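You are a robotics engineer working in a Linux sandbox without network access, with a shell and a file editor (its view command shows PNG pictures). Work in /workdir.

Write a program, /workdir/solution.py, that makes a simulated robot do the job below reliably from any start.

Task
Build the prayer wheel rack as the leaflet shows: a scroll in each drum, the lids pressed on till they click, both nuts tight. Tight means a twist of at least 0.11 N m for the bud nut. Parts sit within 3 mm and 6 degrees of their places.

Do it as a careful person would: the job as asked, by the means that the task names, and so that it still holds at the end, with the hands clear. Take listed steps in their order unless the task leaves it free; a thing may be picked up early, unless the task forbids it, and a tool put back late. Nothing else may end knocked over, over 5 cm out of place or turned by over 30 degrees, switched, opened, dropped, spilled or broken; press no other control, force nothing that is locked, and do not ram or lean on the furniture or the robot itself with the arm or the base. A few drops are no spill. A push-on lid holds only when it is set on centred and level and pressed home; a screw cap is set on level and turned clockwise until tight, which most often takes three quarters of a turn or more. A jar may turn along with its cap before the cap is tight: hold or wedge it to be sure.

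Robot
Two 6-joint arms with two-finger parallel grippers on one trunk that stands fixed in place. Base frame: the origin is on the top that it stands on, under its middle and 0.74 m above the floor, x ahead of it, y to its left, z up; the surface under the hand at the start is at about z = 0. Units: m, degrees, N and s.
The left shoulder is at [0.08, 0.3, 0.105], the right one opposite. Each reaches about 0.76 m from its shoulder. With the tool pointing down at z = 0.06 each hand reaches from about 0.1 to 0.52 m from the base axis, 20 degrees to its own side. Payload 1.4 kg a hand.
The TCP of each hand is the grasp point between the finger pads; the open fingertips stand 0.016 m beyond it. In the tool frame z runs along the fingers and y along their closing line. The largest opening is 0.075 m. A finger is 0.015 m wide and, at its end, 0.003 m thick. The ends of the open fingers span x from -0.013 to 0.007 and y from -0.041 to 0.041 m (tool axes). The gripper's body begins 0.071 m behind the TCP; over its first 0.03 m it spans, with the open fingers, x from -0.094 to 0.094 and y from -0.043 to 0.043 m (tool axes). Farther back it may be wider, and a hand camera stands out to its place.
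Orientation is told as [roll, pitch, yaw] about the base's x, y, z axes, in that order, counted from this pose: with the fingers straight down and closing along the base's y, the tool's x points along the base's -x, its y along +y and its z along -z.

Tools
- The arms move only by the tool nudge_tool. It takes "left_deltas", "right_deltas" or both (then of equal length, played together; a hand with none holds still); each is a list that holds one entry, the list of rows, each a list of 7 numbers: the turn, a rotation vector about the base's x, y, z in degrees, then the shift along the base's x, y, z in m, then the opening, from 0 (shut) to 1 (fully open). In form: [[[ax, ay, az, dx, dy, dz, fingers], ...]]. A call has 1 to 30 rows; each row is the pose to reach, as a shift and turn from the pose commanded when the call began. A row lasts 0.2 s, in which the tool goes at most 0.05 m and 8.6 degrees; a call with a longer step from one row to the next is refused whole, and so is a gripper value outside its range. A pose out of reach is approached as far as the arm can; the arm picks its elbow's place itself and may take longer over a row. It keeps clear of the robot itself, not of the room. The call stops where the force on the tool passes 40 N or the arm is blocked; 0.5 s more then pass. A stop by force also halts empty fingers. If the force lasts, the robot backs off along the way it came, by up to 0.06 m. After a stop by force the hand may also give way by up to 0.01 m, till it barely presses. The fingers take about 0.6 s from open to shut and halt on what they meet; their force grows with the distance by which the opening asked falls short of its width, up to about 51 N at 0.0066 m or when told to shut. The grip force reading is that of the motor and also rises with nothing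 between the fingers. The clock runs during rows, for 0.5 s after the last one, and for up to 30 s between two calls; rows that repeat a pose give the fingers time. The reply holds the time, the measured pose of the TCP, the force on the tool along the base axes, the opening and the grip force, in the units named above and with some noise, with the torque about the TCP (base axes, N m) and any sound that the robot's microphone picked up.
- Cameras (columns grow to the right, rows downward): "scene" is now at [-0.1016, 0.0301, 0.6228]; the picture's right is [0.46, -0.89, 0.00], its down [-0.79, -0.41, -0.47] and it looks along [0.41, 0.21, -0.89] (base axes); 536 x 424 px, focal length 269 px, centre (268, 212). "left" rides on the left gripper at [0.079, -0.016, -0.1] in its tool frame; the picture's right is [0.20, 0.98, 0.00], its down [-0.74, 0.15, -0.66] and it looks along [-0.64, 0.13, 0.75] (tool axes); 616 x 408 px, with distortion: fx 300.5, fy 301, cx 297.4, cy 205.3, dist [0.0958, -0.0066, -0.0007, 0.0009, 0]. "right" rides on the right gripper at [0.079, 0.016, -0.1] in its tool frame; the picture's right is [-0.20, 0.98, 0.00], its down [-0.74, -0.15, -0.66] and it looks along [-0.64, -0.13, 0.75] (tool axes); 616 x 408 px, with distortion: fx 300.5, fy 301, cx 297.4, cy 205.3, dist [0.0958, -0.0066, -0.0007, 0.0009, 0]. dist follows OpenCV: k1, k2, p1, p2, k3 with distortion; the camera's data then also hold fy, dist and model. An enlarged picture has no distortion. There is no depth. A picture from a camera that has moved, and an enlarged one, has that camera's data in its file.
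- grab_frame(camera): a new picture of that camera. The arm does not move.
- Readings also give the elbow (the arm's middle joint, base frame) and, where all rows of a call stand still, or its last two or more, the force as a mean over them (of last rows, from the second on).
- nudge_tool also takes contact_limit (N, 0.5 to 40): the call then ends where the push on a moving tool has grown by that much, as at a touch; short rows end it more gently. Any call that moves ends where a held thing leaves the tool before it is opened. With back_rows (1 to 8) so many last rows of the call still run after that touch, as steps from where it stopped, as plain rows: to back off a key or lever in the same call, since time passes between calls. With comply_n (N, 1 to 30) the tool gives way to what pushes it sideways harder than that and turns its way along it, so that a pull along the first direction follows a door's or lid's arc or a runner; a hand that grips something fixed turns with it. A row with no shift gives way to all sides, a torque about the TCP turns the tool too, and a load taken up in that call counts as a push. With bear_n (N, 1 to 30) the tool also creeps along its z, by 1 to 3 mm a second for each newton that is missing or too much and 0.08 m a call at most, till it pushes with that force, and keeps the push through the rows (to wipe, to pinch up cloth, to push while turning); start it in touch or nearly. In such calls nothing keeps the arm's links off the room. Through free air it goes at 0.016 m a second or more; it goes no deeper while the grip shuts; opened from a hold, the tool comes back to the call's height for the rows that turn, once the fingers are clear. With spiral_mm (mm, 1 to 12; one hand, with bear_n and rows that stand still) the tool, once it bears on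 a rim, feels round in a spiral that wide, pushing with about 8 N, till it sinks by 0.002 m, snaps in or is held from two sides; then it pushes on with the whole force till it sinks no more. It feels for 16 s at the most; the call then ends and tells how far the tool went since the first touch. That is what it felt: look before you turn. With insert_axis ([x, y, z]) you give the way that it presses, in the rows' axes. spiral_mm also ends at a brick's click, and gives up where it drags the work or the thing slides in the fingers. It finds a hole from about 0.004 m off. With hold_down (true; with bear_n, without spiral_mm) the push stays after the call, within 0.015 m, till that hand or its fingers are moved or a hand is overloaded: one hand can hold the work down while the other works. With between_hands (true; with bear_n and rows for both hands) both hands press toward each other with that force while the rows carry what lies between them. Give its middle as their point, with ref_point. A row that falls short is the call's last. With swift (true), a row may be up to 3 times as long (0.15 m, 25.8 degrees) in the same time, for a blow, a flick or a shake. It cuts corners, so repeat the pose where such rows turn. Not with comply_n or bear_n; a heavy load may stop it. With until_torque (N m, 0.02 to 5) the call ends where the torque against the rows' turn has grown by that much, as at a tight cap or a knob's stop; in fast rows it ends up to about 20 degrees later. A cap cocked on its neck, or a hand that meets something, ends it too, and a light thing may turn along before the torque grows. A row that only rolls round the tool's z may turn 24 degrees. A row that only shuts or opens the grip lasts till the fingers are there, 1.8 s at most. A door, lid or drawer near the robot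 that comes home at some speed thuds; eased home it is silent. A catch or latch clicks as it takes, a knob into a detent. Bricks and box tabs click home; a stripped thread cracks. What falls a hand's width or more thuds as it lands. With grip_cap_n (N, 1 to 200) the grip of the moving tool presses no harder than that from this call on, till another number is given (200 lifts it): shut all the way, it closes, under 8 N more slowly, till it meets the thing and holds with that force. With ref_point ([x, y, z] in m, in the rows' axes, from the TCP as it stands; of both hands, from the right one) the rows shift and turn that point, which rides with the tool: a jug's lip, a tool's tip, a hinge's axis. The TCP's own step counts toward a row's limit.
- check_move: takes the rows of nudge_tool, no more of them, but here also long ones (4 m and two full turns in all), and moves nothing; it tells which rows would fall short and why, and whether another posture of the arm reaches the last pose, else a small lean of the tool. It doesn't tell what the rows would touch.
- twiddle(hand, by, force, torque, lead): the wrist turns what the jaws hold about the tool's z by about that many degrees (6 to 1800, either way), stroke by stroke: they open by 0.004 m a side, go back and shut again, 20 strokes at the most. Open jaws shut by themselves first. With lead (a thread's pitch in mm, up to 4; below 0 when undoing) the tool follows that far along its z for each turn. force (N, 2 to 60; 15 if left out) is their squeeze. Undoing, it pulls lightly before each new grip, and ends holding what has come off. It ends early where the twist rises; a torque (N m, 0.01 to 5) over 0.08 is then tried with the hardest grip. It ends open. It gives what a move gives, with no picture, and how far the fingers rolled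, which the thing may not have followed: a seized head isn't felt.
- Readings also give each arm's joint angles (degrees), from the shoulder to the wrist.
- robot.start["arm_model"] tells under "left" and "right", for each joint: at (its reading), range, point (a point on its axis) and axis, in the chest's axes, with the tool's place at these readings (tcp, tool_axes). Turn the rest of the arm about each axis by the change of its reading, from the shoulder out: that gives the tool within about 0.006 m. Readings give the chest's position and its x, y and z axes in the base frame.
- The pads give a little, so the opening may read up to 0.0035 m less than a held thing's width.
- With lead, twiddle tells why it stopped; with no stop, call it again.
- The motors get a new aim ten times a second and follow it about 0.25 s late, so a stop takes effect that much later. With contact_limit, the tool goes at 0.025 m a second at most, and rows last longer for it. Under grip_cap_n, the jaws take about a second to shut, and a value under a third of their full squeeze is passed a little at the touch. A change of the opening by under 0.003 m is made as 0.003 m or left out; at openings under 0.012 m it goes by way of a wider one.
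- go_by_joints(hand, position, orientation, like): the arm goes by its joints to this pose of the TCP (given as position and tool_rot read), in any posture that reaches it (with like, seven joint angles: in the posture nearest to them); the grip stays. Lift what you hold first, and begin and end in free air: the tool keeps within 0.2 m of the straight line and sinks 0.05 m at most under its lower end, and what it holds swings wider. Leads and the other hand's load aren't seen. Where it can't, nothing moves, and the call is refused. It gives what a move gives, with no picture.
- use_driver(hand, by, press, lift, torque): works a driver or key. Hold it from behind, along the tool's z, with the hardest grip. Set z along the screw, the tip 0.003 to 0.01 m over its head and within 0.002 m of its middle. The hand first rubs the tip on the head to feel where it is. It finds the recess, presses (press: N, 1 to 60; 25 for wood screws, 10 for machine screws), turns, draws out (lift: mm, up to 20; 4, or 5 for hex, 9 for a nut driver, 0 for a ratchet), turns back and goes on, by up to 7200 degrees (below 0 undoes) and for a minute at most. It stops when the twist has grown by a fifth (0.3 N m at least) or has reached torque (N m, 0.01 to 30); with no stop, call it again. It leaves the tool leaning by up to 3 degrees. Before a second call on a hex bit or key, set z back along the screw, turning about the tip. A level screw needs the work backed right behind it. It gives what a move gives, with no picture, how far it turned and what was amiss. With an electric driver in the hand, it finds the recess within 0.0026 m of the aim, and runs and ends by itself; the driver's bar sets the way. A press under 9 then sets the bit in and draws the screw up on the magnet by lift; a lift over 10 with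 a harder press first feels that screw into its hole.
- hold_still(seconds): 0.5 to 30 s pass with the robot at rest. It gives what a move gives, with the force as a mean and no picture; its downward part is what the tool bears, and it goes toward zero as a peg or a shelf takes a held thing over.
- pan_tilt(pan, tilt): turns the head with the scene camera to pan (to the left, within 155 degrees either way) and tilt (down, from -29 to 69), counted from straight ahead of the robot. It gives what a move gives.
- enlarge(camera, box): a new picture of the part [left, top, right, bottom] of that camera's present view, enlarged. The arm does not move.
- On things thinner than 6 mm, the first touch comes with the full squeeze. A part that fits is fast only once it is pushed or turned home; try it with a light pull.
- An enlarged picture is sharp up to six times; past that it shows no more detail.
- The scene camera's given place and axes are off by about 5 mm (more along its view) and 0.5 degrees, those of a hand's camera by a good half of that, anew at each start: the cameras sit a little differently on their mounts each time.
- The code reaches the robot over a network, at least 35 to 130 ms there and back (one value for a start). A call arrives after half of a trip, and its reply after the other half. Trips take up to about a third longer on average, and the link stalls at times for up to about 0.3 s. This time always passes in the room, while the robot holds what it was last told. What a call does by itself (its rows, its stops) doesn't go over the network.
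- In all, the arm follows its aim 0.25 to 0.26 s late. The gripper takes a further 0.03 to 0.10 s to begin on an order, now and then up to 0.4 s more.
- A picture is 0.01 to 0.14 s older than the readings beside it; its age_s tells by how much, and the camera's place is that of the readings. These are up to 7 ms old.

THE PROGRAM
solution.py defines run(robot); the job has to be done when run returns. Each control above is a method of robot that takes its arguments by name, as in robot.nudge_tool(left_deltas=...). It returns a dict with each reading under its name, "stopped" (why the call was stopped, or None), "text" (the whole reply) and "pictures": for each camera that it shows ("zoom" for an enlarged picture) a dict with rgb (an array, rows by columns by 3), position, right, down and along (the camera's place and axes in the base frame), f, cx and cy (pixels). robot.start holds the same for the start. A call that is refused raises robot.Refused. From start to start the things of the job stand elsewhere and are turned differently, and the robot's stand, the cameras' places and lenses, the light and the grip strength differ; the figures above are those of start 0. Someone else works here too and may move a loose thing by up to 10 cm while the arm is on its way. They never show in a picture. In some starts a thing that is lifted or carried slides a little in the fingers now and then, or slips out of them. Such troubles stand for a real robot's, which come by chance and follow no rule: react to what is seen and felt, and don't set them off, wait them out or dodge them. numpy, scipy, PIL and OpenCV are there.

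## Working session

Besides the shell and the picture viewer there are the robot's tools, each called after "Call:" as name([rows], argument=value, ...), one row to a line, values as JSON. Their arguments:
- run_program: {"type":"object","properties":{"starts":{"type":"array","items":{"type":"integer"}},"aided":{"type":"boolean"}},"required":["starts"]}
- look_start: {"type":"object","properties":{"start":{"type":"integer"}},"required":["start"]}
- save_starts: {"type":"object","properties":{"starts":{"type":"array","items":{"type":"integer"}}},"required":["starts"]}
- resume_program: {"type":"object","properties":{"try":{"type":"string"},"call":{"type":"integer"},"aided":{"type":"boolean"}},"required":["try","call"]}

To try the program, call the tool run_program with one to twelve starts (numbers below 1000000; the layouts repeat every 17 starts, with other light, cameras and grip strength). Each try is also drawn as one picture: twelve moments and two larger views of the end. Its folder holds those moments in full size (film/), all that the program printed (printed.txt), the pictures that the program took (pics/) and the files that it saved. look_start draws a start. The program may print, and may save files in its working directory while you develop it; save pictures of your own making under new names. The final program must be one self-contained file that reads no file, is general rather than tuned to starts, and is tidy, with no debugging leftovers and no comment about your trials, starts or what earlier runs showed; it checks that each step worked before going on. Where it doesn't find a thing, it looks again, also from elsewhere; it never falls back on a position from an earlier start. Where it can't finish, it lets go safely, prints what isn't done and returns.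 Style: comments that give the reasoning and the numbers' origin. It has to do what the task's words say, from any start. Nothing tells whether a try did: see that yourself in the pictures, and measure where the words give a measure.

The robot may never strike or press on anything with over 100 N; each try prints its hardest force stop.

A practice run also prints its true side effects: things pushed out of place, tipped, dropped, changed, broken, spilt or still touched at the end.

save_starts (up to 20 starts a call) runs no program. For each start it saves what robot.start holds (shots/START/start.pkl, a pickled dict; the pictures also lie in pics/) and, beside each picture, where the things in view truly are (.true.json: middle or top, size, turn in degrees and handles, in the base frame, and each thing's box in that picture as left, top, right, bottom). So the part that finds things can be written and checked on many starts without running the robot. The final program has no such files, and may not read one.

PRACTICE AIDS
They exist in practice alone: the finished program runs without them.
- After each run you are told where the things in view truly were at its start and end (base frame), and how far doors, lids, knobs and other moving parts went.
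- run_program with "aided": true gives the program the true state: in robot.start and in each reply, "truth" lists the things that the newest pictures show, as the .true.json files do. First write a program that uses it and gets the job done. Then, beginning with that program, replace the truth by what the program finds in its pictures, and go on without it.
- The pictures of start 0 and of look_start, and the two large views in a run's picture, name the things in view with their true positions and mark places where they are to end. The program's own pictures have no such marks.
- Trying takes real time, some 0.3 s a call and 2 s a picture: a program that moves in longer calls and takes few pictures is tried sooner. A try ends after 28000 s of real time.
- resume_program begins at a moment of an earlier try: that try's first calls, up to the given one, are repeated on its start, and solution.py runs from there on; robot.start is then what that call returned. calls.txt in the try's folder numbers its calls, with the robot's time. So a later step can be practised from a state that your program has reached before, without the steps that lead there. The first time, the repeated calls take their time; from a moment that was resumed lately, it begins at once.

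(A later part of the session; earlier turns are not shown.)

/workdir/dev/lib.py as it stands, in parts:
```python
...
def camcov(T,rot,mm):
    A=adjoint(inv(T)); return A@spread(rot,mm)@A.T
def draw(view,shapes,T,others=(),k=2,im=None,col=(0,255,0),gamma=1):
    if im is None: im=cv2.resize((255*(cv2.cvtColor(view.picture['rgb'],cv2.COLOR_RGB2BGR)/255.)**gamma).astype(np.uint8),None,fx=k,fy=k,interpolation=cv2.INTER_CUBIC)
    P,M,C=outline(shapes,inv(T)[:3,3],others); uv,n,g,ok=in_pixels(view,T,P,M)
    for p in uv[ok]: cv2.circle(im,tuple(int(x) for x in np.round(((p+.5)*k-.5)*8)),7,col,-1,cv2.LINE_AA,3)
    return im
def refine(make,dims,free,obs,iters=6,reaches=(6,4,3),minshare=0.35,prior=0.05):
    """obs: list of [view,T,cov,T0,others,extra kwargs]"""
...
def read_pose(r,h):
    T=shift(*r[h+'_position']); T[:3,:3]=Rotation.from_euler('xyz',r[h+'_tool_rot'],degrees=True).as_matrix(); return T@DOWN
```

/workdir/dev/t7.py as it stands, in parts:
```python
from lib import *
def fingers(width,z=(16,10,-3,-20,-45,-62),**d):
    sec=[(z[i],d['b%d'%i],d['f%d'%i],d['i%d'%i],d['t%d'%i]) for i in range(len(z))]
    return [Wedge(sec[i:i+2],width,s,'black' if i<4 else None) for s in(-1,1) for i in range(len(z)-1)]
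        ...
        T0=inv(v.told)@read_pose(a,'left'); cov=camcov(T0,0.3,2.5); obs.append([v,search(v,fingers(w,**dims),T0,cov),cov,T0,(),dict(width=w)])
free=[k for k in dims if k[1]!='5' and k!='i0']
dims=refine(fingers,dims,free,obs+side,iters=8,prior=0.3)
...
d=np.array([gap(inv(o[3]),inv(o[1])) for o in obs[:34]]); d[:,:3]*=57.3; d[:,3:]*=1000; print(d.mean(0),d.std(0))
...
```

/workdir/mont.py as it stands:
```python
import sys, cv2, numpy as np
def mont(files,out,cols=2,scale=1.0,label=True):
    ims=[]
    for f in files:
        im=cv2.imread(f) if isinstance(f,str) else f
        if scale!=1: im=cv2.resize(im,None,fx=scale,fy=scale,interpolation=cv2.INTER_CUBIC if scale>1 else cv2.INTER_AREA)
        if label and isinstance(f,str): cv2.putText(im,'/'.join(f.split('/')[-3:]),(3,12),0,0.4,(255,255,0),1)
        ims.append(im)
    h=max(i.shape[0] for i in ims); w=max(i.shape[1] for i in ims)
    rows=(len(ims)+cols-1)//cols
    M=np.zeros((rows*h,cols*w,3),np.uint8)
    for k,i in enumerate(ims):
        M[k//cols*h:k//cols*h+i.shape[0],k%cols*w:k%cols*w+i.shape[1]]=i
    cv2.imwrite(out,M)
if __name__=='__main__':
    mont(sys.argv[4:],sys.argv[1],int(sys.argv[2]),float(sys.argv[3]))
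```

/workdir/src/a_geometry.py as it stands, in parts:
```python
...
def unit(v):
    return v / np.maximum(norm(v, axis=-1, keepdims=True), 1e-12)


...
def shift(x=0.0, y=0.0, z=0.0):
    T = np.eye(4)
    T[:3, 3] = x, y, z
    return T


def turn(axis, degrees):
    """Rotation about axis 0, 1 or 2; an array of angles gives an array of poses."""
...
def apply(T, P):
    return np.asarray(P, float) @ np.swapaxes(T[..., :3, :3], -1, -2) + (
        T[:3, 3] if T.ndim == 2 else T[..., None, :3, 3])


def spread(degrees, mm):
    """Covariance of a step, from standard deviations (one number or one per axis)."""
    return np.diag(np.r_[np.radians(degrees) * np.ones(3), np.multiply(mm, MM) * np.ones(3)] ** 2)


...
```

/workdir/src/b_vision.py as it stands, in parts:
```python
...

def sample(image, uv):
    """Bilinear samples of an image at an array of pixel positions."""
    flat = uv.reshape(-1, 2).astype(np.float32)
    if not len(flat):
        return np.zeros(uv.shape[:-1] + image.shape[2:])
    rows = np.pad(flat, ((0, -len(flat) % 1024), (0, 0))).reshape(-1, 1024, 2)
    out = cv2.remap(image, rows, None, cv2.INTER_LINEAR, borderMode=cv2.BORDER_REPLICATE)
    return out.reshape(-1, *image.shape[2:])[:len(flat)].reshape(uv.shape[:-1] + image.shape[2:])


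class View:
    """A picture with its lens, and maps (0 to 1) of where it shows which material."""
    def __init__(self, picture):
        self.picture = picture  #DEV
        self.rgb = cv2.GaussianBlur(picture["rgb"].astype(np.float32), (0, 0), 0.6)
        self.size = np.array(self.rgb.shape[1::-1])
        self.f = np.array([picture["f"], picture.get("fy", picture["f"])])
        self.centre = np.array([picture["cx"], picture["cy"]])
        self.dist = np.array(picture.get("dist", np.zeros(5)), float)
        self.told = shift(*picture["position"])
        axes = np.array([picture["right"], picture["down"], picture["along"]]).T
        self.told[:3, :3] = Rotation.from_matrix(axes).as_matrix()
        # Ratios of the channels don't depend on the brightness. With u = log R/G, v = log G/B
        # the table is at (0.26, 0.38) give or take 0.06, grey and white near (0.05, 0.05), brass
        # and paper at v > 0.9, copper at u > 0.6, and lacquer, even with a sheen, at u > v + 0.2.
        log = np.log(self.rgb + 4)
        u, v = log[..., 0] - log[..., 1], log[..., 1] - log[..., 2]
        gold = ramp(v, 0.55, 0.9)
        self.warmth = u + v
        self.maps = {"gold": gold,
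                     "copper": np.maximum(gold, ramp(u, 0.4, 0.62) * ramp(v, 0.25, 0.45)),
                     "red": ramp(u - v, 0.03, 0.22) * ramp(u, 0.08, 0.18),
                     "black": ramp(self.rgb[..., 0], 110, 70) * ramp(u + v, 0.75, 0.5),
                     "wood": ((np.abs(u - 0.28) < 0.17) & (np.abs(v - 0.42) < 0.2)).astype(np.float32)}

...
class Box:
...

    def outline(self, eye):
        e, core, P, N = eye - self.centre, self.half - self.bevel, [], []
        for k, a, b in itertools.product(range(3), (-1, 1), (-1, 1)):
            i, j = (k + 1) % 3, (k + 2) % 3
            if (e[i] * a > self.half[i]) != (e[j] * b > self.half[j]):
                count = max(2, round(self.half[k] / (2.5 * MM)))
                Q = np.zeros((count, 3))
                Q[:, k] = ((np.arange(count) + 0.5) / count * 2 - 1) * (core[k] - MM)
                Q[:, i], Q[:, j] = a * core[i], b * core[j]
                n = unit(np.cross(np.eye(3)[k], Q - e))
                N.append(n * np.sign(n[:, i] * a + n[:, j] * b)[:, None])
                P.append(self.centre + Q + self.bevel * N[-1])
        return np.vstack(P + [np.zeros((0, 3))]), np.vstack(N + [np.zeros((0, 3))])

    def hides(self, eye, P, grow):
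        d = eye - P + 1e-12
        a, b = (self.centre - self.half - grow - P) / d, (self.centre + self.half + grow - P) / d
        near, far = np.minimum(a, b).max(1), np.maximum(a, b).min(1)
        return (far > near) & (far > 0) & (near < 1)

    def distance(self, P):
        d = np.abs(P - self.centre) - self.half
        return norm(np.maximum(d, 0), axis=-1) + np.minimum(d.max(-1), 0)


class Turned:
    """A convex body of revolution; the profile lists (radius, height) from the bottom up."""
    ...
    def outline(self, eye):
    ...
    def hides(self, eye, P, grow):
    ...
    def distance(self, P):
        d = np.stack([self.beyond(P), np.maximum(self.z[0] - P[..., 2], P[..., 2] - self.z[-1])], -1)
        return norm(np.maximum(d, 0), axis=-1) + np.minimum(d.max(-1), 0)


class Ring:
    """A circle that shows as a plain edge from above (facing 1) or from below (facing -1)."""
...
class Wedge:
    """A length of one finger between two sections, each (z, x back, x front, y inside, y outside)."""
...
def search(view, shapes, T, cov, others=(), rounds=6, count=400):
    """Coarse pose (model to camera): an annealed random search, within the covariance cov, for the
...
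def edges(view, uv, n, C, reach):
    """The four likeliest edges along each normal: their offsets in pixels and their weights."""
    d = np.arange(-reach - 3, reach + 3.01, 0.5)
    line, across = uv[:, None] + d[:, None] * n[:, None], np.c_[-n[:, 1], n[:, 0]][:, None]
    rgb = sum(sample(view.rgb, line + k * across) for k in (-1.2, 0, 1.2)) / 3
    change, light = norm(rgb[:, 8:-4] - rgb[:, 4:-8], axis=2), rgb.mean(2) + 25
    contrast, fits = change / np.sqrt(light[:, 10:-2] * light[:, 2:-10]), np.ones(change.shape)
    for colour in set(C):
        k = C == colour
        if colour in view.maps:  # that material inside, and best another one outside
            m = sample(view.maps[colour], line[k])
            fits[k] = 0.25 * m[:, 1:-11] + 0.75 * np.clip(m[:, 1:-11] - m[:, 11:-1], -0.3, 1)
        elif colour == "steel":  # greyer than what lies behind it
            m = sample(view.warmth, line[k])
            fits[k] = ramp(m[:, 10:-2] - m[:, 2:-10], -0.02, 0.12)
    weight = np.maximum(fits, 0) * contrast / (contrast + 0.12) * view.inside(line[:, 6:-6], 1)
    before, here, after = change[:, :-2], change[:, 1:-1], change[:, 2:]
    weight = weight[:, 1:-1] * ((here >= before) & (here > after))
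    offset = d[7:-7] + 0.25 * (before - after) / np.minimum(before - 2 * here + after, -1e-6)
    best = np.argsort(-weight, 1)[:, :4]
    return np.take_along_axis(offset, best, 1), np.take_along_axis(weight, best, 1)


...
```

View /workdir/pics/m.png

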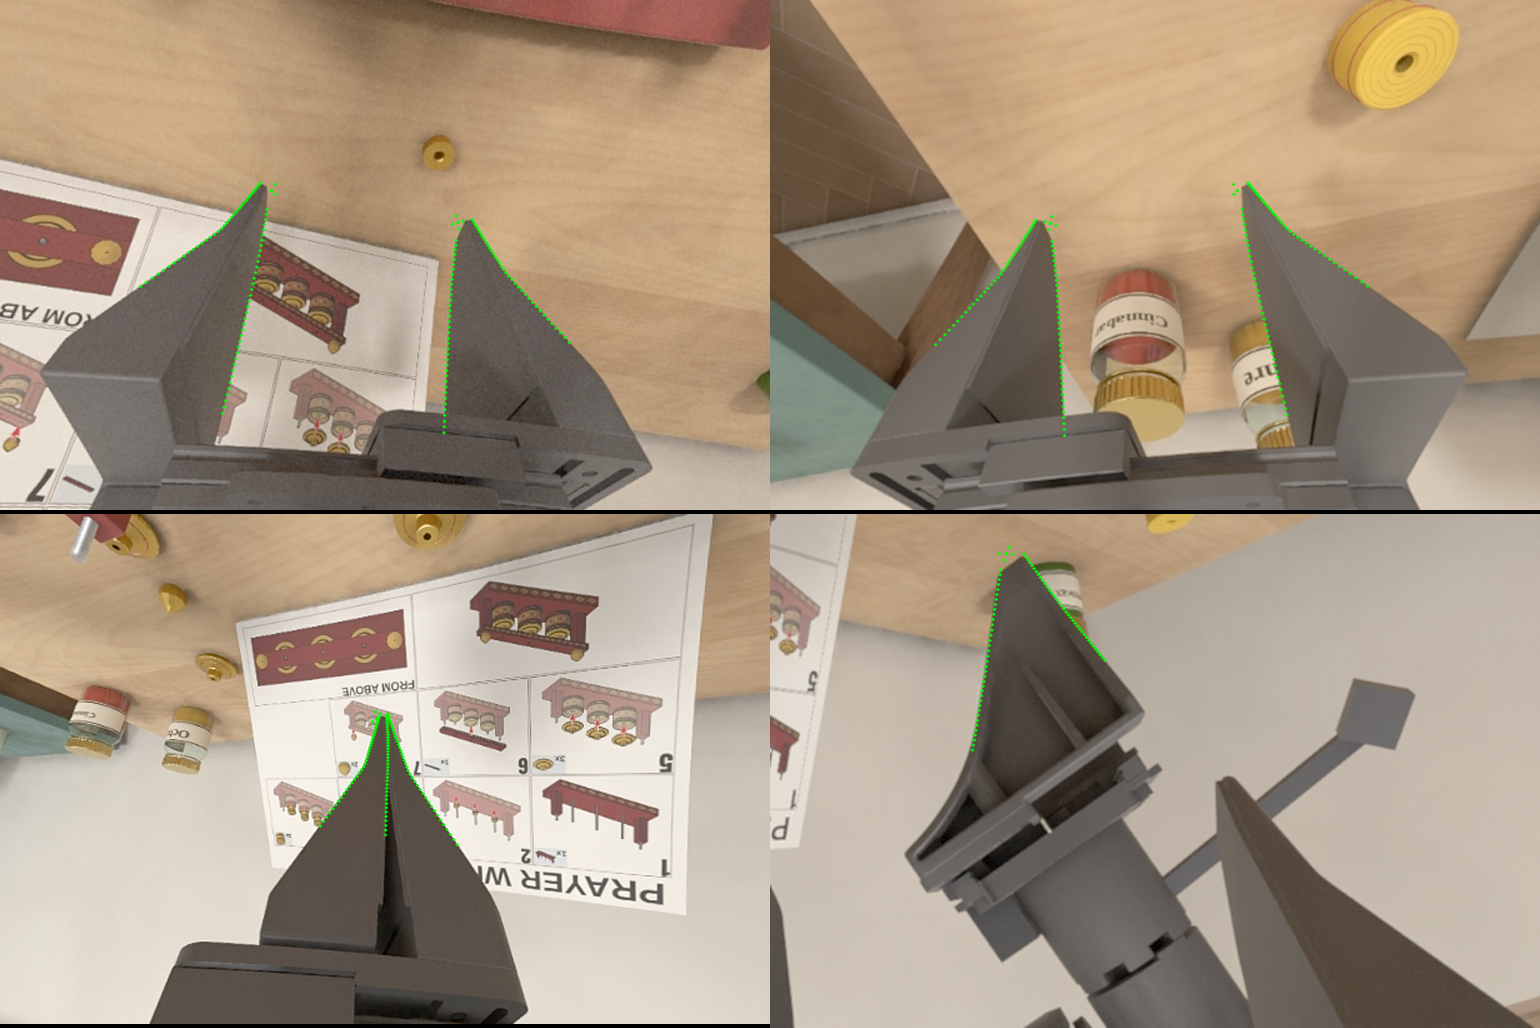

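```bash
cd /workdir; python - <<'E'
s=open('src/b_vision.py').read()
a=s.index('    def outline(self, eye):\n        seen, (a, b)'); b=s.index('    def hides(self, eye, P, grow):\n        rate')
s=s[:a]+'''    def outline(self, eye):
        seen, (a, b) = self.normals @ eye > self.levels, self.corners
        lines = [(a[k], b[k]) for k in range(4) if seen[k] != seen[k - 1 if k else 3]]
        lines += [(a[k], a[(k + 1) % 4]) for k in range(4) if seen[k] != seen[4] and a[0, 2] > 0.015]
        P, N = [np.zeros((0, 3))], [np.zeros((0, 3))]
        for start, end in lines:
            count = max(2, round(norm(end - start) / (1.5 * MM)))
            P.append(start + (end - start) * ((np.arange(count) + 0.5) / count)[:, None])
            n = unit(np.cross(end - start, P[-1] - eye))
            N.append(n * np.sign(((P[-1] - self.middle) * n).sum(1))[:, None])
        return np.vstack(P), np.vstack(N)

'''+s[b:]
open('src/b_vision.py','w').write(s)
s=open('dev/t7.py').read()
a=s.index('def fingers'); b=s.index('obs=[]')
s=s[:a]+'''def fingers(width,z2,z=(16,3,-15,-40,-62),**d):
    z=z[:2]+(z2,)+z[3:]
    sec=[(z[i],d['b%d'%i],d['f%d'%i],d['i%d'%i],d['t%d'%i]) for i in range(len(z))]
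    return [Wedge(sec[i:i+2],width,s,'black' if i<3 else None) for s in(-1,1) for i in range(len(z)-1)]
dims=dict(z2=-15)
for i,(b,f,n,t) in enumerate([(-2.6,7,0,2),(-13,7.2,0,4.2),(-28.8,7.9,0.7,7.3),(-50.7,8,2,17.7),(-85,9,3,25)]): dims.update({'b%d'%i:b,'f%d'%i:f,'i%d'%i:n,'t%d'%i:t})
'''+s[b:]
s=s.replace("free=[k for k in dims if k[1]!='5' and k!='i0']","free=[k for k in dims if k[1]!='4' and k not in('i0','f0')]")
open('dev/t7.py','w').write(s)
E
cd dev; time python t7.py
```

```text
0 share 0.80/0.63 rms 0.297 {'z2': -13.5, 'b0': -3.23, 't0': 1.84, 'b1': -14.5, 'f1': 6.81, 'i1': -0.28, 't1': 4.49, 'b2': -28.68, 'f2': 6.92, 'i2': 0.56, 't2': 7.2, 'b3': -52.2, 'f3': 7.02, 'i3': 2.19, 't3': 18.5}
7 share 0.88/0.69 rms 0.164 {'z2': -11.09, 'b0': -3.92, 't0': 2.78, 'b1': -15.99, 'f1': 7.13, 'i1': 0.04, 't1': 5.03, 'b2': -28.63, 'f2': 7.13, 'i2': 0.85, 't2': 7.55, 'b3': -55.22, 'f3': 6.97, 'i3': 2.73, 't3': 19.8}
sd [0.24 0.15 0.05 0.2  0.1  0.05 0.08 0.21 0.11 0.05 0.09 0.32 0.18 0.08 0.2 ]
[ 0.05   0.058  0.011 -0.592 -1.785 -0.75 ] [0.135 0.108 0.159 1.408 1.598 3.84 ]
real	0m13.044s
user	0m12.802s
sys	0m0.444s
```

View /workdir/pics/m.png

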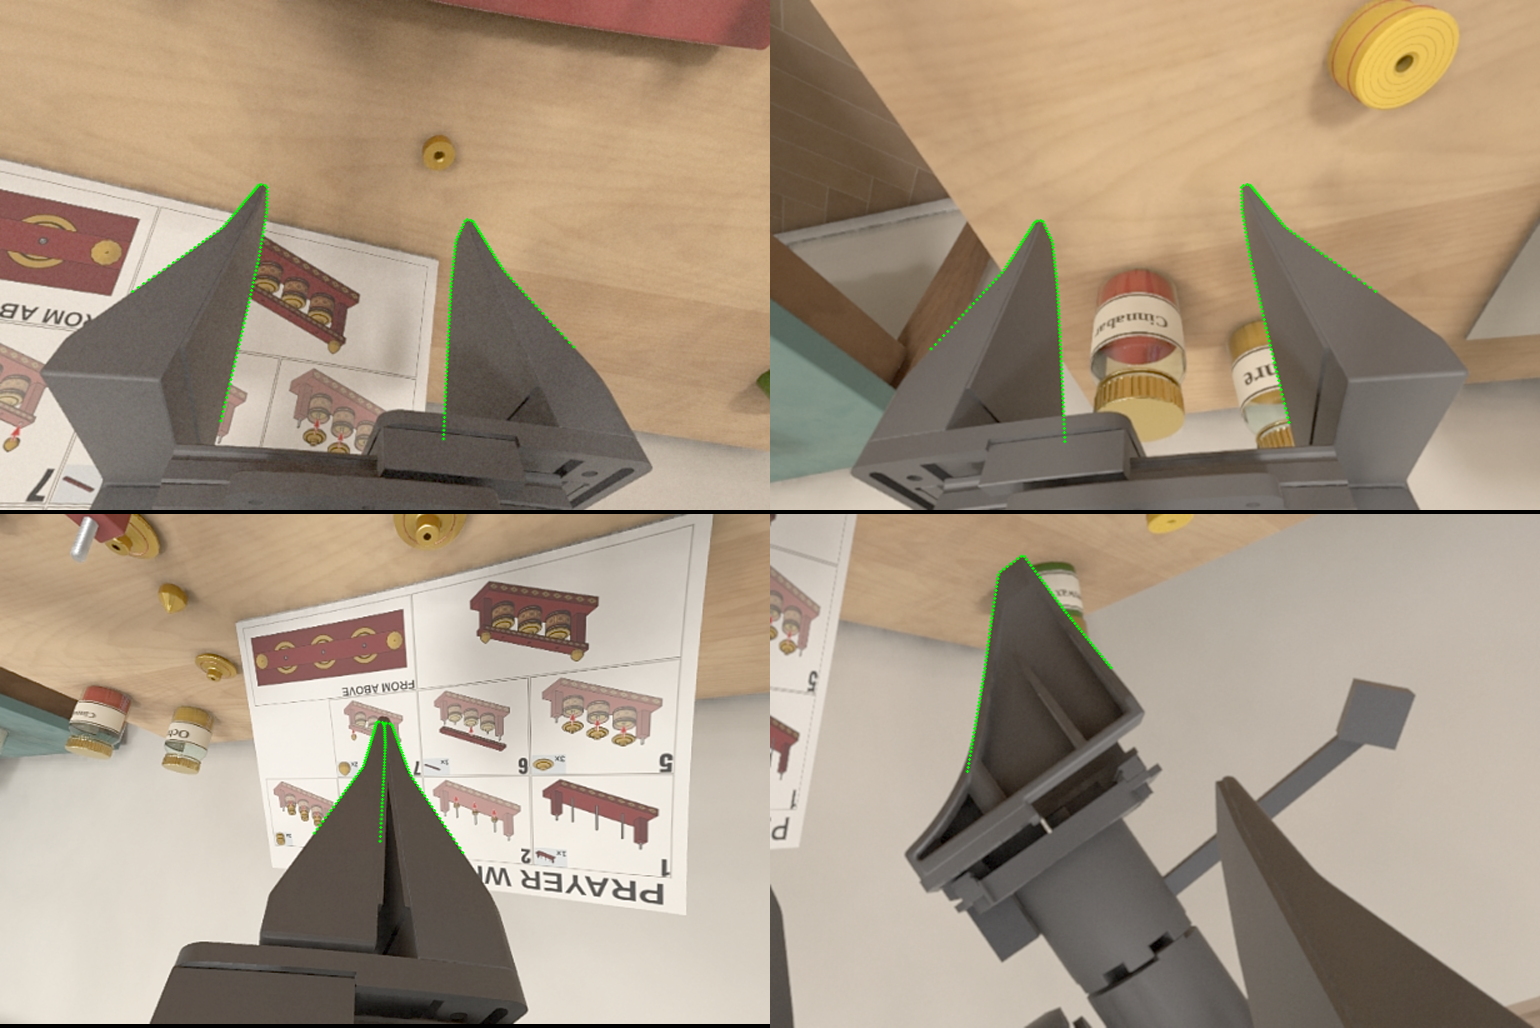

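```bash
cd /workdir; cat > src/c_models.py <<'E'


FINGER = [(15.5, -5.4, 5.5, 0, 2.8), (2.5, -17.5, 5.6, 0, 5.0), (-11.6, -30.1, 5.6, 0.85, 7.55),
          (-40.5, -56.7, 5.5, 2.7, 19.8), (-62, -85, 5.5, 3.5, 29)]


def finger_shapes(width):
    wedges = [Wedge(FINGER[i:i + 2], width, side, "black" if i < 3 else None)
              for side in (-1, 1) for i in range(4)]
    return wedges + [Box((-38, 0, -80), (106, 70 + width / MM, 40), None)]
E
cat > dev/t8.py <<'E'
from lib import *
def bush(r=10,h=9,rc=4,rh=3,dh=1): return [Turned([(r,0),(r,h)],'gold',pitch=1.5),Ring(rc,h)]
def nut(r0=10,z1=2.5,r1=12.7,z2=12,r2=12.7,r3=5,z3=21.5,h=27,r4=0.8): return [Turned([(r0,0),(r1,z1),(r2,z2),(r3,z3),(r4,h)],'gold',pitch=1.5)]
def scroll(r=19,h=37,c=1,rh=3.5,dh=2,z1=9,z2=28): return [Turned([(r-1,0),(r,1),(r,h-c),(r-c,h)],'gold'),Ring(rh,h-dh)]
def drum(r=24.8,rb=26,h=48,ri=22.7,zb=3.5,rt=24.8): return [Turned([(r,0),(rb,zb),(rb,h-zb),(rt,h)],'copper'),Ring(ri,h)]
def lid(r=26,z0=5,z1=8.5,rk=8.5,h=26,zk=14,rh=3,rr=18,zr=10,rp=22): return [Turned([(r,z0),(r,z1),(rk,zk)],'gold'),Turned([(rk,zk),(rk,h-1),(rk-1,h)],'plain',pitch=1.5),Ring(rh,h),Ring(rr,zr)]
MK={'bearing bush':bush,'bud nut':nut,'paper scroll':scroll,'wheel drum':drum,'drum lid':lid}
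L=pickle.load(open('/workdir/runs/008_start1/log.pkl','rb'))
XY={'drum lid':(0.375,0.128),'bud nut':(0.408,0.439),'wheel drum':(0.11,0.483),'paper scroll':(0.401,0.543),'bearing bush':(0.118,0.113)}
ims=[]; OBS={}
import inspect
for name,mk in MK.items():
    dims={k:p.default for k,p in inspect.signature(mk).parameters.items()}; obs=[]
    for t,a,r in L:
        if not t.startswith(name): continue
        tag=t[len(name)+1:]
        if tag not in('above','above_z','at','at_z'): continue
        v=View(list(r['pictures'].values())[0]); w=a['left_gripper_width']
        xy=(0.404,0.087) if name=='drum lid' and tag.startswith('at') else XY[name]
        Tt=inv(v.told)@read_pose(a,'left'); F=finger_shapes(w)
        if not tag.endswith('z'):
            cov=camcov(Tt,.3,3); Tf=fit(v,F,search(v,F,Tt,cov),Tt,cov)[0]
        T0=inv(v.told)@shift(*xy,0); cov=camcov(T0,1.0,5)+spread([.1,.1,.1],[5,5,1])
        T=search(v,mk(),T0,cov,rounds=7); oth=[(inv(Tf)@T,F)]
        obs.append([v,T,cov,T0,oth,{}]); 
    OBS[name]=obs
    free={'bearing bush':['rc','h'],'bud nut':['r0','z1','z2','r1','r3','r4'],'paper scroll':['rh','dh','h','c'],'wheel drum':['r','rt','ri','zb','h'],'drum lid':['z0','z1','rk','rh','rr','zr']}[name]
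    print(name); dims=refine(mk,dims,free,obs,reaches=(10,6,4),prior=1.0)
    for i in(0,2): print('  native vs zoom',(obs[i][1]-obs[i+1][1])[:3,3]*1000,' dist',norm(obs[i][1][:3,3]))
    ims+=[draw(o[0],mk(**dims),o[1],o[4],k=0.8) for o in obs[1::2]]
mont(ims,'/workdir/pics/m.png',3)
E
cd dev; time python t8.py
```

```text
bearing bush
0 share 0.84/0.80 rms 0.249 {'rc': 3.98, 'h': 9.04}
5 share 0.83/0.80 rms 0.260 {'rc': 3.98, 'h': 9.04}
sd [0.02 0.12]
  native vs zoom [-0.269 -0.26   1.504]  dist 0.19041012063152418
  native vs zoom [-0.091 -0.22   0.632]  dist 0.1357177618432737
bud nut
0 share 0.67/0.47 rms 0.563 {'r0': 10.05, 'z1': 2.55, 'z2': 11.96, 'r1': 12.64, 'r3': 5.0, 'r4': 0.74}
5 share 0.70/0.47 rms 0.507 {'r0': 9.98, 'z1': 2.99, 'z2': 12.22, 'r1': 12.48, 'r3': 5.25, 'r4': 0.89}
sd [0.18 0.14 0.13 0.05 0.07 0.09]
  native vs zoom [-0.323  0.473  0.069]  dist 0.1831229184750792
  native vs zoom [-0.179 -0.165  0.822]  dist 0.13121840189413836
paper scroll
0 share 0.81/0.73 rms 0.406 {'rh': 3.27, 'dh': 1.77, 'h': 36.86, 'c': 1.31}
5 share 0.82/0.79 rms 0.340 {'rh': 3.4, 'dh': 1.9, 'h': 36.67, 'c': 1.36}
sd [0.77 0.77 0.29 0.31]
  native vs zoom [-0.277 -0.553  1.015]  dist 0.18118932534938326
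  native vs zoom [-0.237 -0.253  0.746]  dist 0.14173766745515584
wheel drum
0 share 0.76/0.40 rms 0.367 {'r': 24.99, 'rt': 24.81, 'ri': 22.7, 'zb': 3.41, 'h': 47.81}
5 share 0.77/0.40 rms 0.350 {'r': 25.27, 'rt': 24.83, 'ri': 22.73, 'zb': 2.78, 'h': 47.94}
sd [0.14 0.04 0.03 0.13 0.19]
  native vs zoom [-0.423  0.249  1.338]  dist 0.1837829187181191
  native vs zoom [ 1.42  -0.422 -5.997]  dist 0.14503414227598688
drum lid
0 share 0.68/0.52 rms 0.608 {'z0': 5.42, 'z1': 8.73, 'rk': 8.53, 'rh': 2.91, 'rr': 17.97, 'zr': 10.26}
5 share 0.73/0.66 rms 0.455 {'z0': 6.3, 'z1': 9.25, 'rk': 8.59, 'rh': 2.83, 'rr': 17.91, 'zr': 10.84}
sd [0.11 0.14 0.03 0.04 0.04 0.07]
  native vs zoom [-0.192 -0.258  1.367]  dist 0.178952215063903
  native vs zoom [-0.383  0.146  0.862]  dist 0.16898398804587497
real	0m2.920s
user	0m2.958s
sys	0m0.172s
```

View /workdir/pics/m.png

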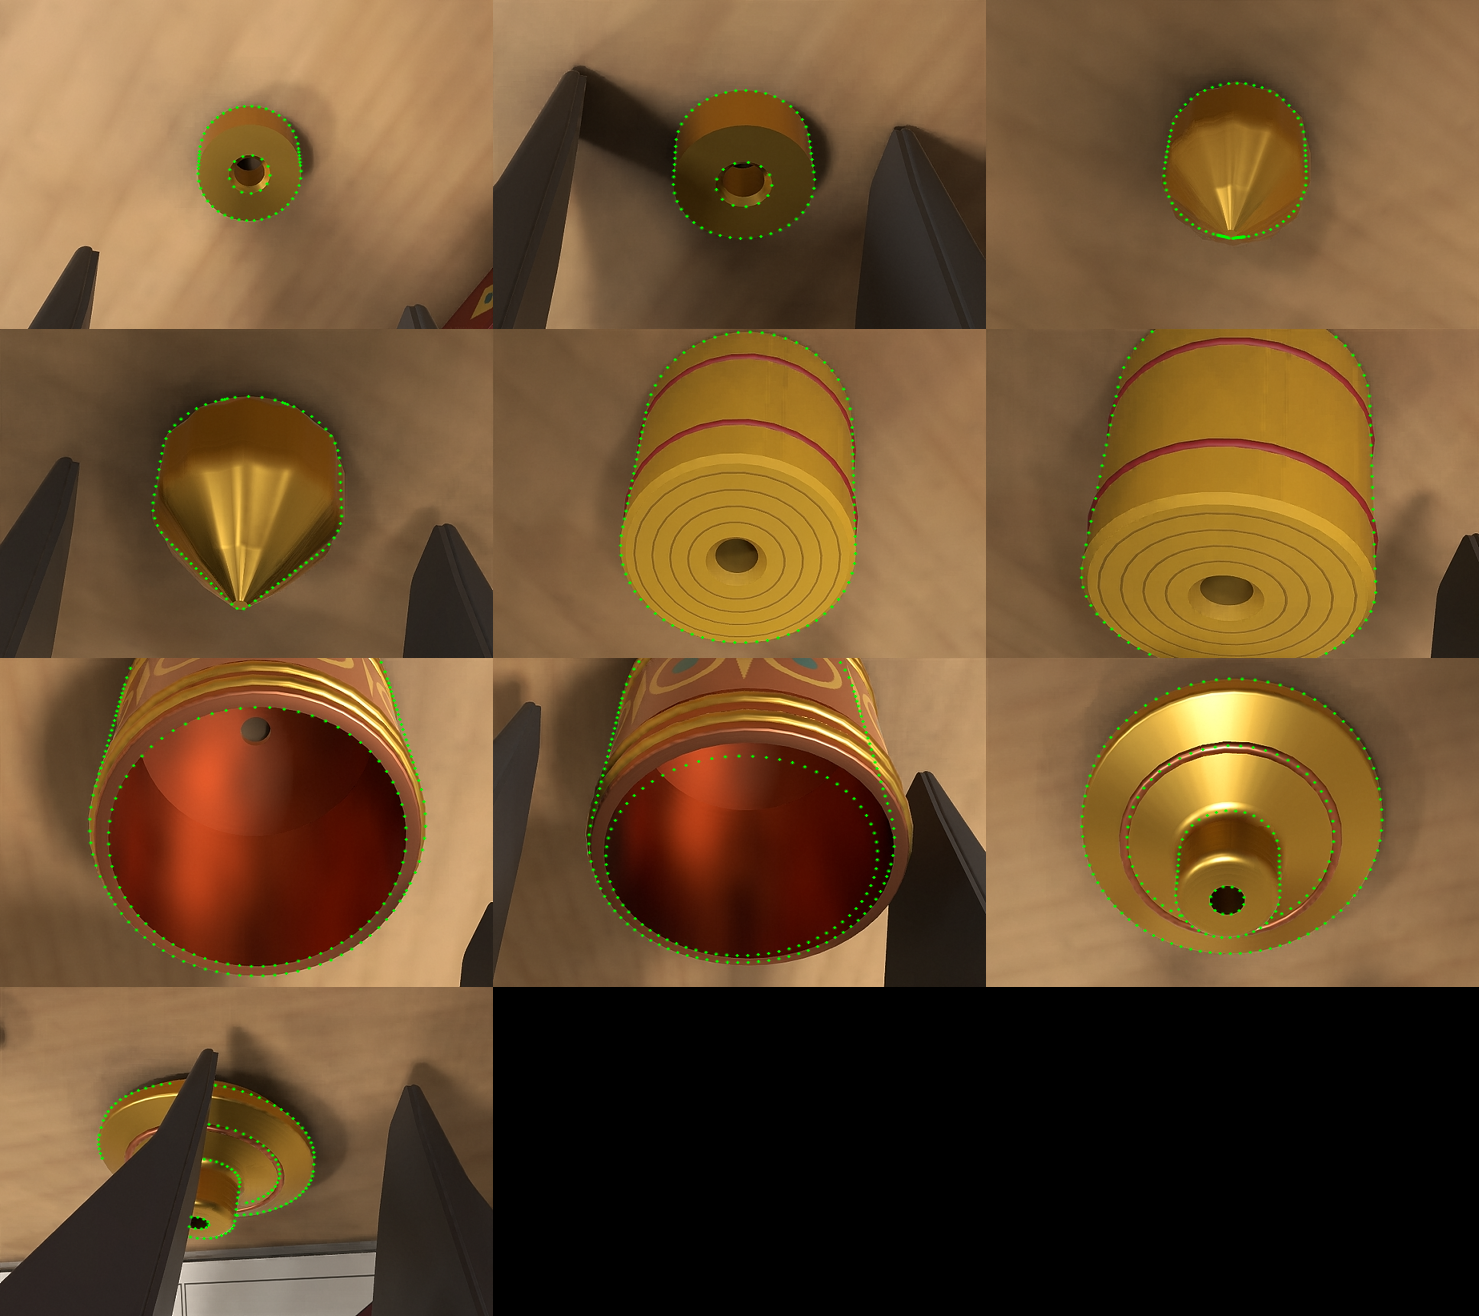

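```bash
cd /workdir; python - <<'E'
s=open('src/b_vision.py').read()
s=s.replace('''self.centre = np.array([picture["cx"], picture["cy"]])''','''self.centre = np.array([picture["cx"], picture["cy"]]) - 0.5  # as an index, not a corner''')
s=s.replace('''        self.size = np.array''','''        # Blur mixes light, not picture values: only in linear light does an edge stay in its place.
        self.light = cv2.GaussianBlur((picture["rgb"].astype(np.float32) / 255) ** GAMMA, (0, 0), 0.6)
        self.size = np.array''')
s=s.replace('''    rgb = sum(sample(view.rgb, line + k * across) for k in (-1.2, 0, 1.2)) / 3
    change, light = norm(rgb[:, 8:-4] - rgb[:, 4:-8], axis=2), rgb.mean(2) + 25
    contrast, fits = change / np.sqrt(light[:, 10:-2] * light[:, 2:-10]), np.ones(change.shape)
''','''    light = sum(sample(view.light, line + k * across) for k in (-1.2, 0, 1.2)) / 3
    change, rgb = norm(light[:, 8:-4] - light[:, 4:-8], axis=2), light ** (1 / GAMMA)
    level, fits = rgb.mean(2) + 0.1, np.ones(change.shape)
    contrast = norm(rgb[:, 8:-4] - rgb[:, 4:-8], axis=2) / np.sqrt(level[:, 10:-2] * level[:, 2:-10])
''')
s=s.replace('def sample(image','GAMMA = 2.2\n\n\ndef sample(image')
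open('src/b_vision.py','w').write(s)
s=open('dev/t8.py').read()
s=s.replace("from lib import *","from lib import *\nimport lib; lib.GAMMA=float(sys.argv[1])")
open('dev/t8.py','w').write(s)
E
cd dev; for g in 1 1.6 2.2; do python t8.py $g | grep -E "^5|native" | cut -c1-60 | paste - - - ; echo; done
```

```text
5 share 0.83/0.80 rms 0.258 {'rc': 3.98, 'h': 9.04}	  native vs zoom [-0.052 -0.04   1.479]  dist 0.190310309405	  native vs zoom [ 0.074 -0.061  0.569]  dist 0.135650537194
5 share 0.72/0.48 rms 0.481 {'r0': 10.29, 'z1': 2.87, 'z2': 	  native vs zoom [ 0.011  1.274 -1.433]  dist 0.182730749745	  native vs zoom [-0.025  0.051  0.572]  dist 0.131900715211
5 share 0.82/0.78 rms 0.346 {'rh': 3.33, 'dh': 1.83, 'h': 36	  native vs zoom [-0.084 -0.362  0.975]  dist 0.181106507389	  native vs zoom [-0.084 -0.105  0.747]  dist 0.141742731511
5 share 0.60/0.42 rms 0.493 {'r': 25.38, 'rt': 24.9, 'ri': 2	  native vs zoom [ 1.351  1.116 -8.161]  dist 0.183376544897	  native vs zoom [ 1.576 -0.236 -6.093]  dist 0.144699454230
5 share 0.72/0.64 rms 0.466 {'z0': 6.3, 'z1': 8.78, 'rk': 8.	  native vs zoom [-0.004 -0.083  1.28 ]  dist 0.178426161628	  native vs zoom [-0.16   0.468  0.708]  dist 0.168575589085

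5 share 0.83/0.80 rms 0.268 {'rc': 3.98, 'h': 9.09}	  native vs zoom [-0.067  0.06   1.08 ]  dist 0.189932213869	  native vs zoom [ 0.071 -0.05   0.482]  dist 0.135592217992
5 share 0.71/0.44 rms 0.533 {'r0': 10.17, 'z1': 3.11, 'z2': 	  native vs zoom [-0.019  0.748 -0.355]  dist 0.183385539044	  native vs zoom [-0.076  0.038  0.491]  dist 0.131890773491
5 share 0.80/0.78 rms 0.368 {'rh': 3.46, 'dh': 1.96, 'h': 36	  native vs zoom [-0.073 -0.379  1.092]  dist 0.181201768349	  native vs zoom [-0.087 -0.103  0.788]  dist 0.141763259499
5 share 0.60/0.40 rms 0.474 {'r': 24.86, 'rt': 24.85, 'ri': 	  native vs zoom [ 1.066  0.944 -6.581]  dist 0.182195430296	  native vs zoom [ 1.379 -0.336 -6.007]  dist 0.143775920742
5 share 0.73/0.67 rms 0.445 {'z0': 6.28, 'z1': 9.18, 'rk': 8	  native vs zoom [-0.024 -0.017  1.145]  dist 0.178607116116	  native vs zoom [-0.226  0.329  0.772]  dist 0.168871819932

5 share 0.82/0.80 rms 0.270 {'rc': 3.98, 'h': 9.1}	  native vs zoom [-0.065  0.074  0.98 ]  dist 0.189845434888	  native vs zoom [ 0.084 -0.078  0.572]  dist 0.135714033951
5 share 0.65/0.49 rms 0.580 {'r0': 8.98, 'z1': 3.27, 'z2': 1	  native vs zoom [0.121 0.57  0.182]  dist 0.182698946356670	  native vs zoom [-0.021  0.016 -0.155]  dist 0.131303806116
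5 share 0.80/0.75 rms 0.389 {'rh': 3.27, 'dh': 1.77, 'h': 36	  native vs zoom [-0.006 -0.395  1.232]  dist 0.181365661338	  native vs zoom [-0.108 -0.107  0.834]  dist 0.141808668111
5 share 0.60/0.42 rms 0.464 {'r': 24.1, 'rt': 24.77, 'ri': 2	  native vs zoom [ 1.025  1.011 -6.509]  dist 0.182104557335	  native vs zoom [ 1.365 -0.094 -6.98 ]  dist 0.143716546387
5 share 0.72/0.65 rms 0.456 {'z0': 6.29, 'z1': 8.99, 'rk': 8	  native vs zoom [-0.044 -0.002  1.044]  dist 0.178301904103	  native vs zoom [-0.187  0.44   0.772]  dist 0.168758146412
```

```bash
cd /workdir; python dev/t5.py 2>&1 | grep -E "flex " | cut -c1-230; cat > dev/t9.py <<'E'
from lib import *
for s in range(17):
    T={}
    for f in glob.glob(f'/workdir/shots/{s}/pics/*.true.json'):
        for t in json.load(open(f))['things']: T[(t['name'],tuple(t['centre']))]=t
    T=list(T.values()); job=[t for t in T if t['name'] in('wheel stand','bearing bush','wheel drum','paper scroll','drum lid','bud nut','top rail')]
    oth=[t for t in T if t not in job and t.get('size') and t['centre'][2]>0 and t['name']!='lid']
    out=[]
    for o in oth:
        W=inv(shift(*o['centre'])@turn(2,o['yaw'])); B=Box((0,0,0),np.array(o['size'])*1000)
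        d=[(B.distance(apply(W,np.r_[t['centre'][:2],o['centre'][2]])),t['name']) for t in job]; d.sort()
        st=[x for x in d if x[1]=='wheel stand']
        out.append('%s %.0f(%s)%s'%(o['name'][:9],d[0][0]*1000,d[0][1].split()[1],' st%.0f'%(st[0][0]*1000) if st and 'eaf' in o['name'] else ''))
    P=np.array([t['centre'][:2] for t in job if t['name'] not in('wheel stand','top rail')]); D=norm(P[:,None]-P,axis=2)+np.eye(len(P))
    print(s,len(job),'z',{t['foot_top_z'][0] for t in job},'gap %.0f'%(D.min()*1000),'; '.join(out))
E
cd dev; python t9.py
```

```text
1 left flex cost 13.9 off [ 0.11 -0.06  0.43  0.49 -0.25  0.28] mount [ 0.5  -0.04  0.08 -4.57  0.2   6.73] flex [ 0.03 -0.05  0.01 -0.14] lens [-0.  0. -0. -0.] 
1 left flex+lens cost 13.2 off [ 0.07 -0.05  0.65  0.45 -0.2   0.37] mount [ 0.67  0.02  0.12 -4.28  0.03  7.28] flex [ 0.03 -0.08  0.01 -0.19] lens [-0.07  0.72 -1.32  0.  ] 
1 right flex cost 21.6 off [ 3.08 -3.31  7.43 -6.5   0.35 -0.88] mount [-0.13  0.02  0.06 -0.91  6.35 -4.8 ] flex [ 0.18 -0.82 -0.06  1.42] lens [-0. -0. -0. -0.] 
1 right flex+lens cost 18.4 off [ 3.13 -3.07  7.91 -6.52  0.32 -0.93] mount [ 0.32 -0.05  0.02 -1.71  6.25 -4.37] flex [ 0.16 -0.91 -0.11  1.26] lens [ 0.01 -1.12 -3.36  0.44] 
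11 left flex cost 8.6 off [-0.88  0.02 -0.35 -0.02  1.17 -1.01] mount [ 0.16  0.12  0.23 -3.66 -2.62 -0.76] flex [0.03 0.01 0.08 1.14] lens [-0. -0. -0.  0.] 
11 left flex+lens cost 7.3 off [-0.91  0.06 -0.55  0.01  1.17 -1.04] mount [ 0.31  0.06  0.19 -3.97 -2.85 -0.86] flex [0.02 0.05 0.03 1.27] lens [ 0.09 -1.09 -0.95  0.04] 
11 right flex cost 13.1 off [ 0.84  0.58 -0.47 -0.1  -1.94  0.16] mount [-0.14  0.14  0.1   0.72  1.06 -0.19] flex [-0.    0.07  0.06 -0.32] lens [ 0. -0. -0. -0.] 
11 right flex+lens cost 12.9 off [ 0.83  0.56 -0.34 -0.15 -1.94  0.15] mount [-0.07  0.1   0.07  0.44  1.03  0.23] flex [-0.01  0.06  0.06 -0.45] lens [-0.05 -0.71 -0.54 -0.09] 
0 15 z {0.0} gap 71 
1 15 z {0.0} gap 74 
2 15 z {0.0} gap 83 leaflet 67(bush) st188
3 16 z {0.0} gap 70 
4 13 z {0.0} gap 86 beeswax t 316(scroll); leaflet 123(lid) st244
5 14 z {0.0} gap 91 cinnabar  291(drum)
6 16 z {0.0} gap 66 
7 14 z {0.0} gap 107 
8 16 z {0.0} gap 64 
9 13 z {0.0} gap 100 ochre jar 211(lid)
10 14 z {0.0} gap 81 
11 15 z {0.0} gap 66 
12 14 z {0.0} gap 87 cinnabar  257(scroll)
13 15 z {0.0} gap 89 
14 15 z {0.0} gap 83 
15 16 z {0.0} gap 60 
16 16 z {0.0} gap 65 
```

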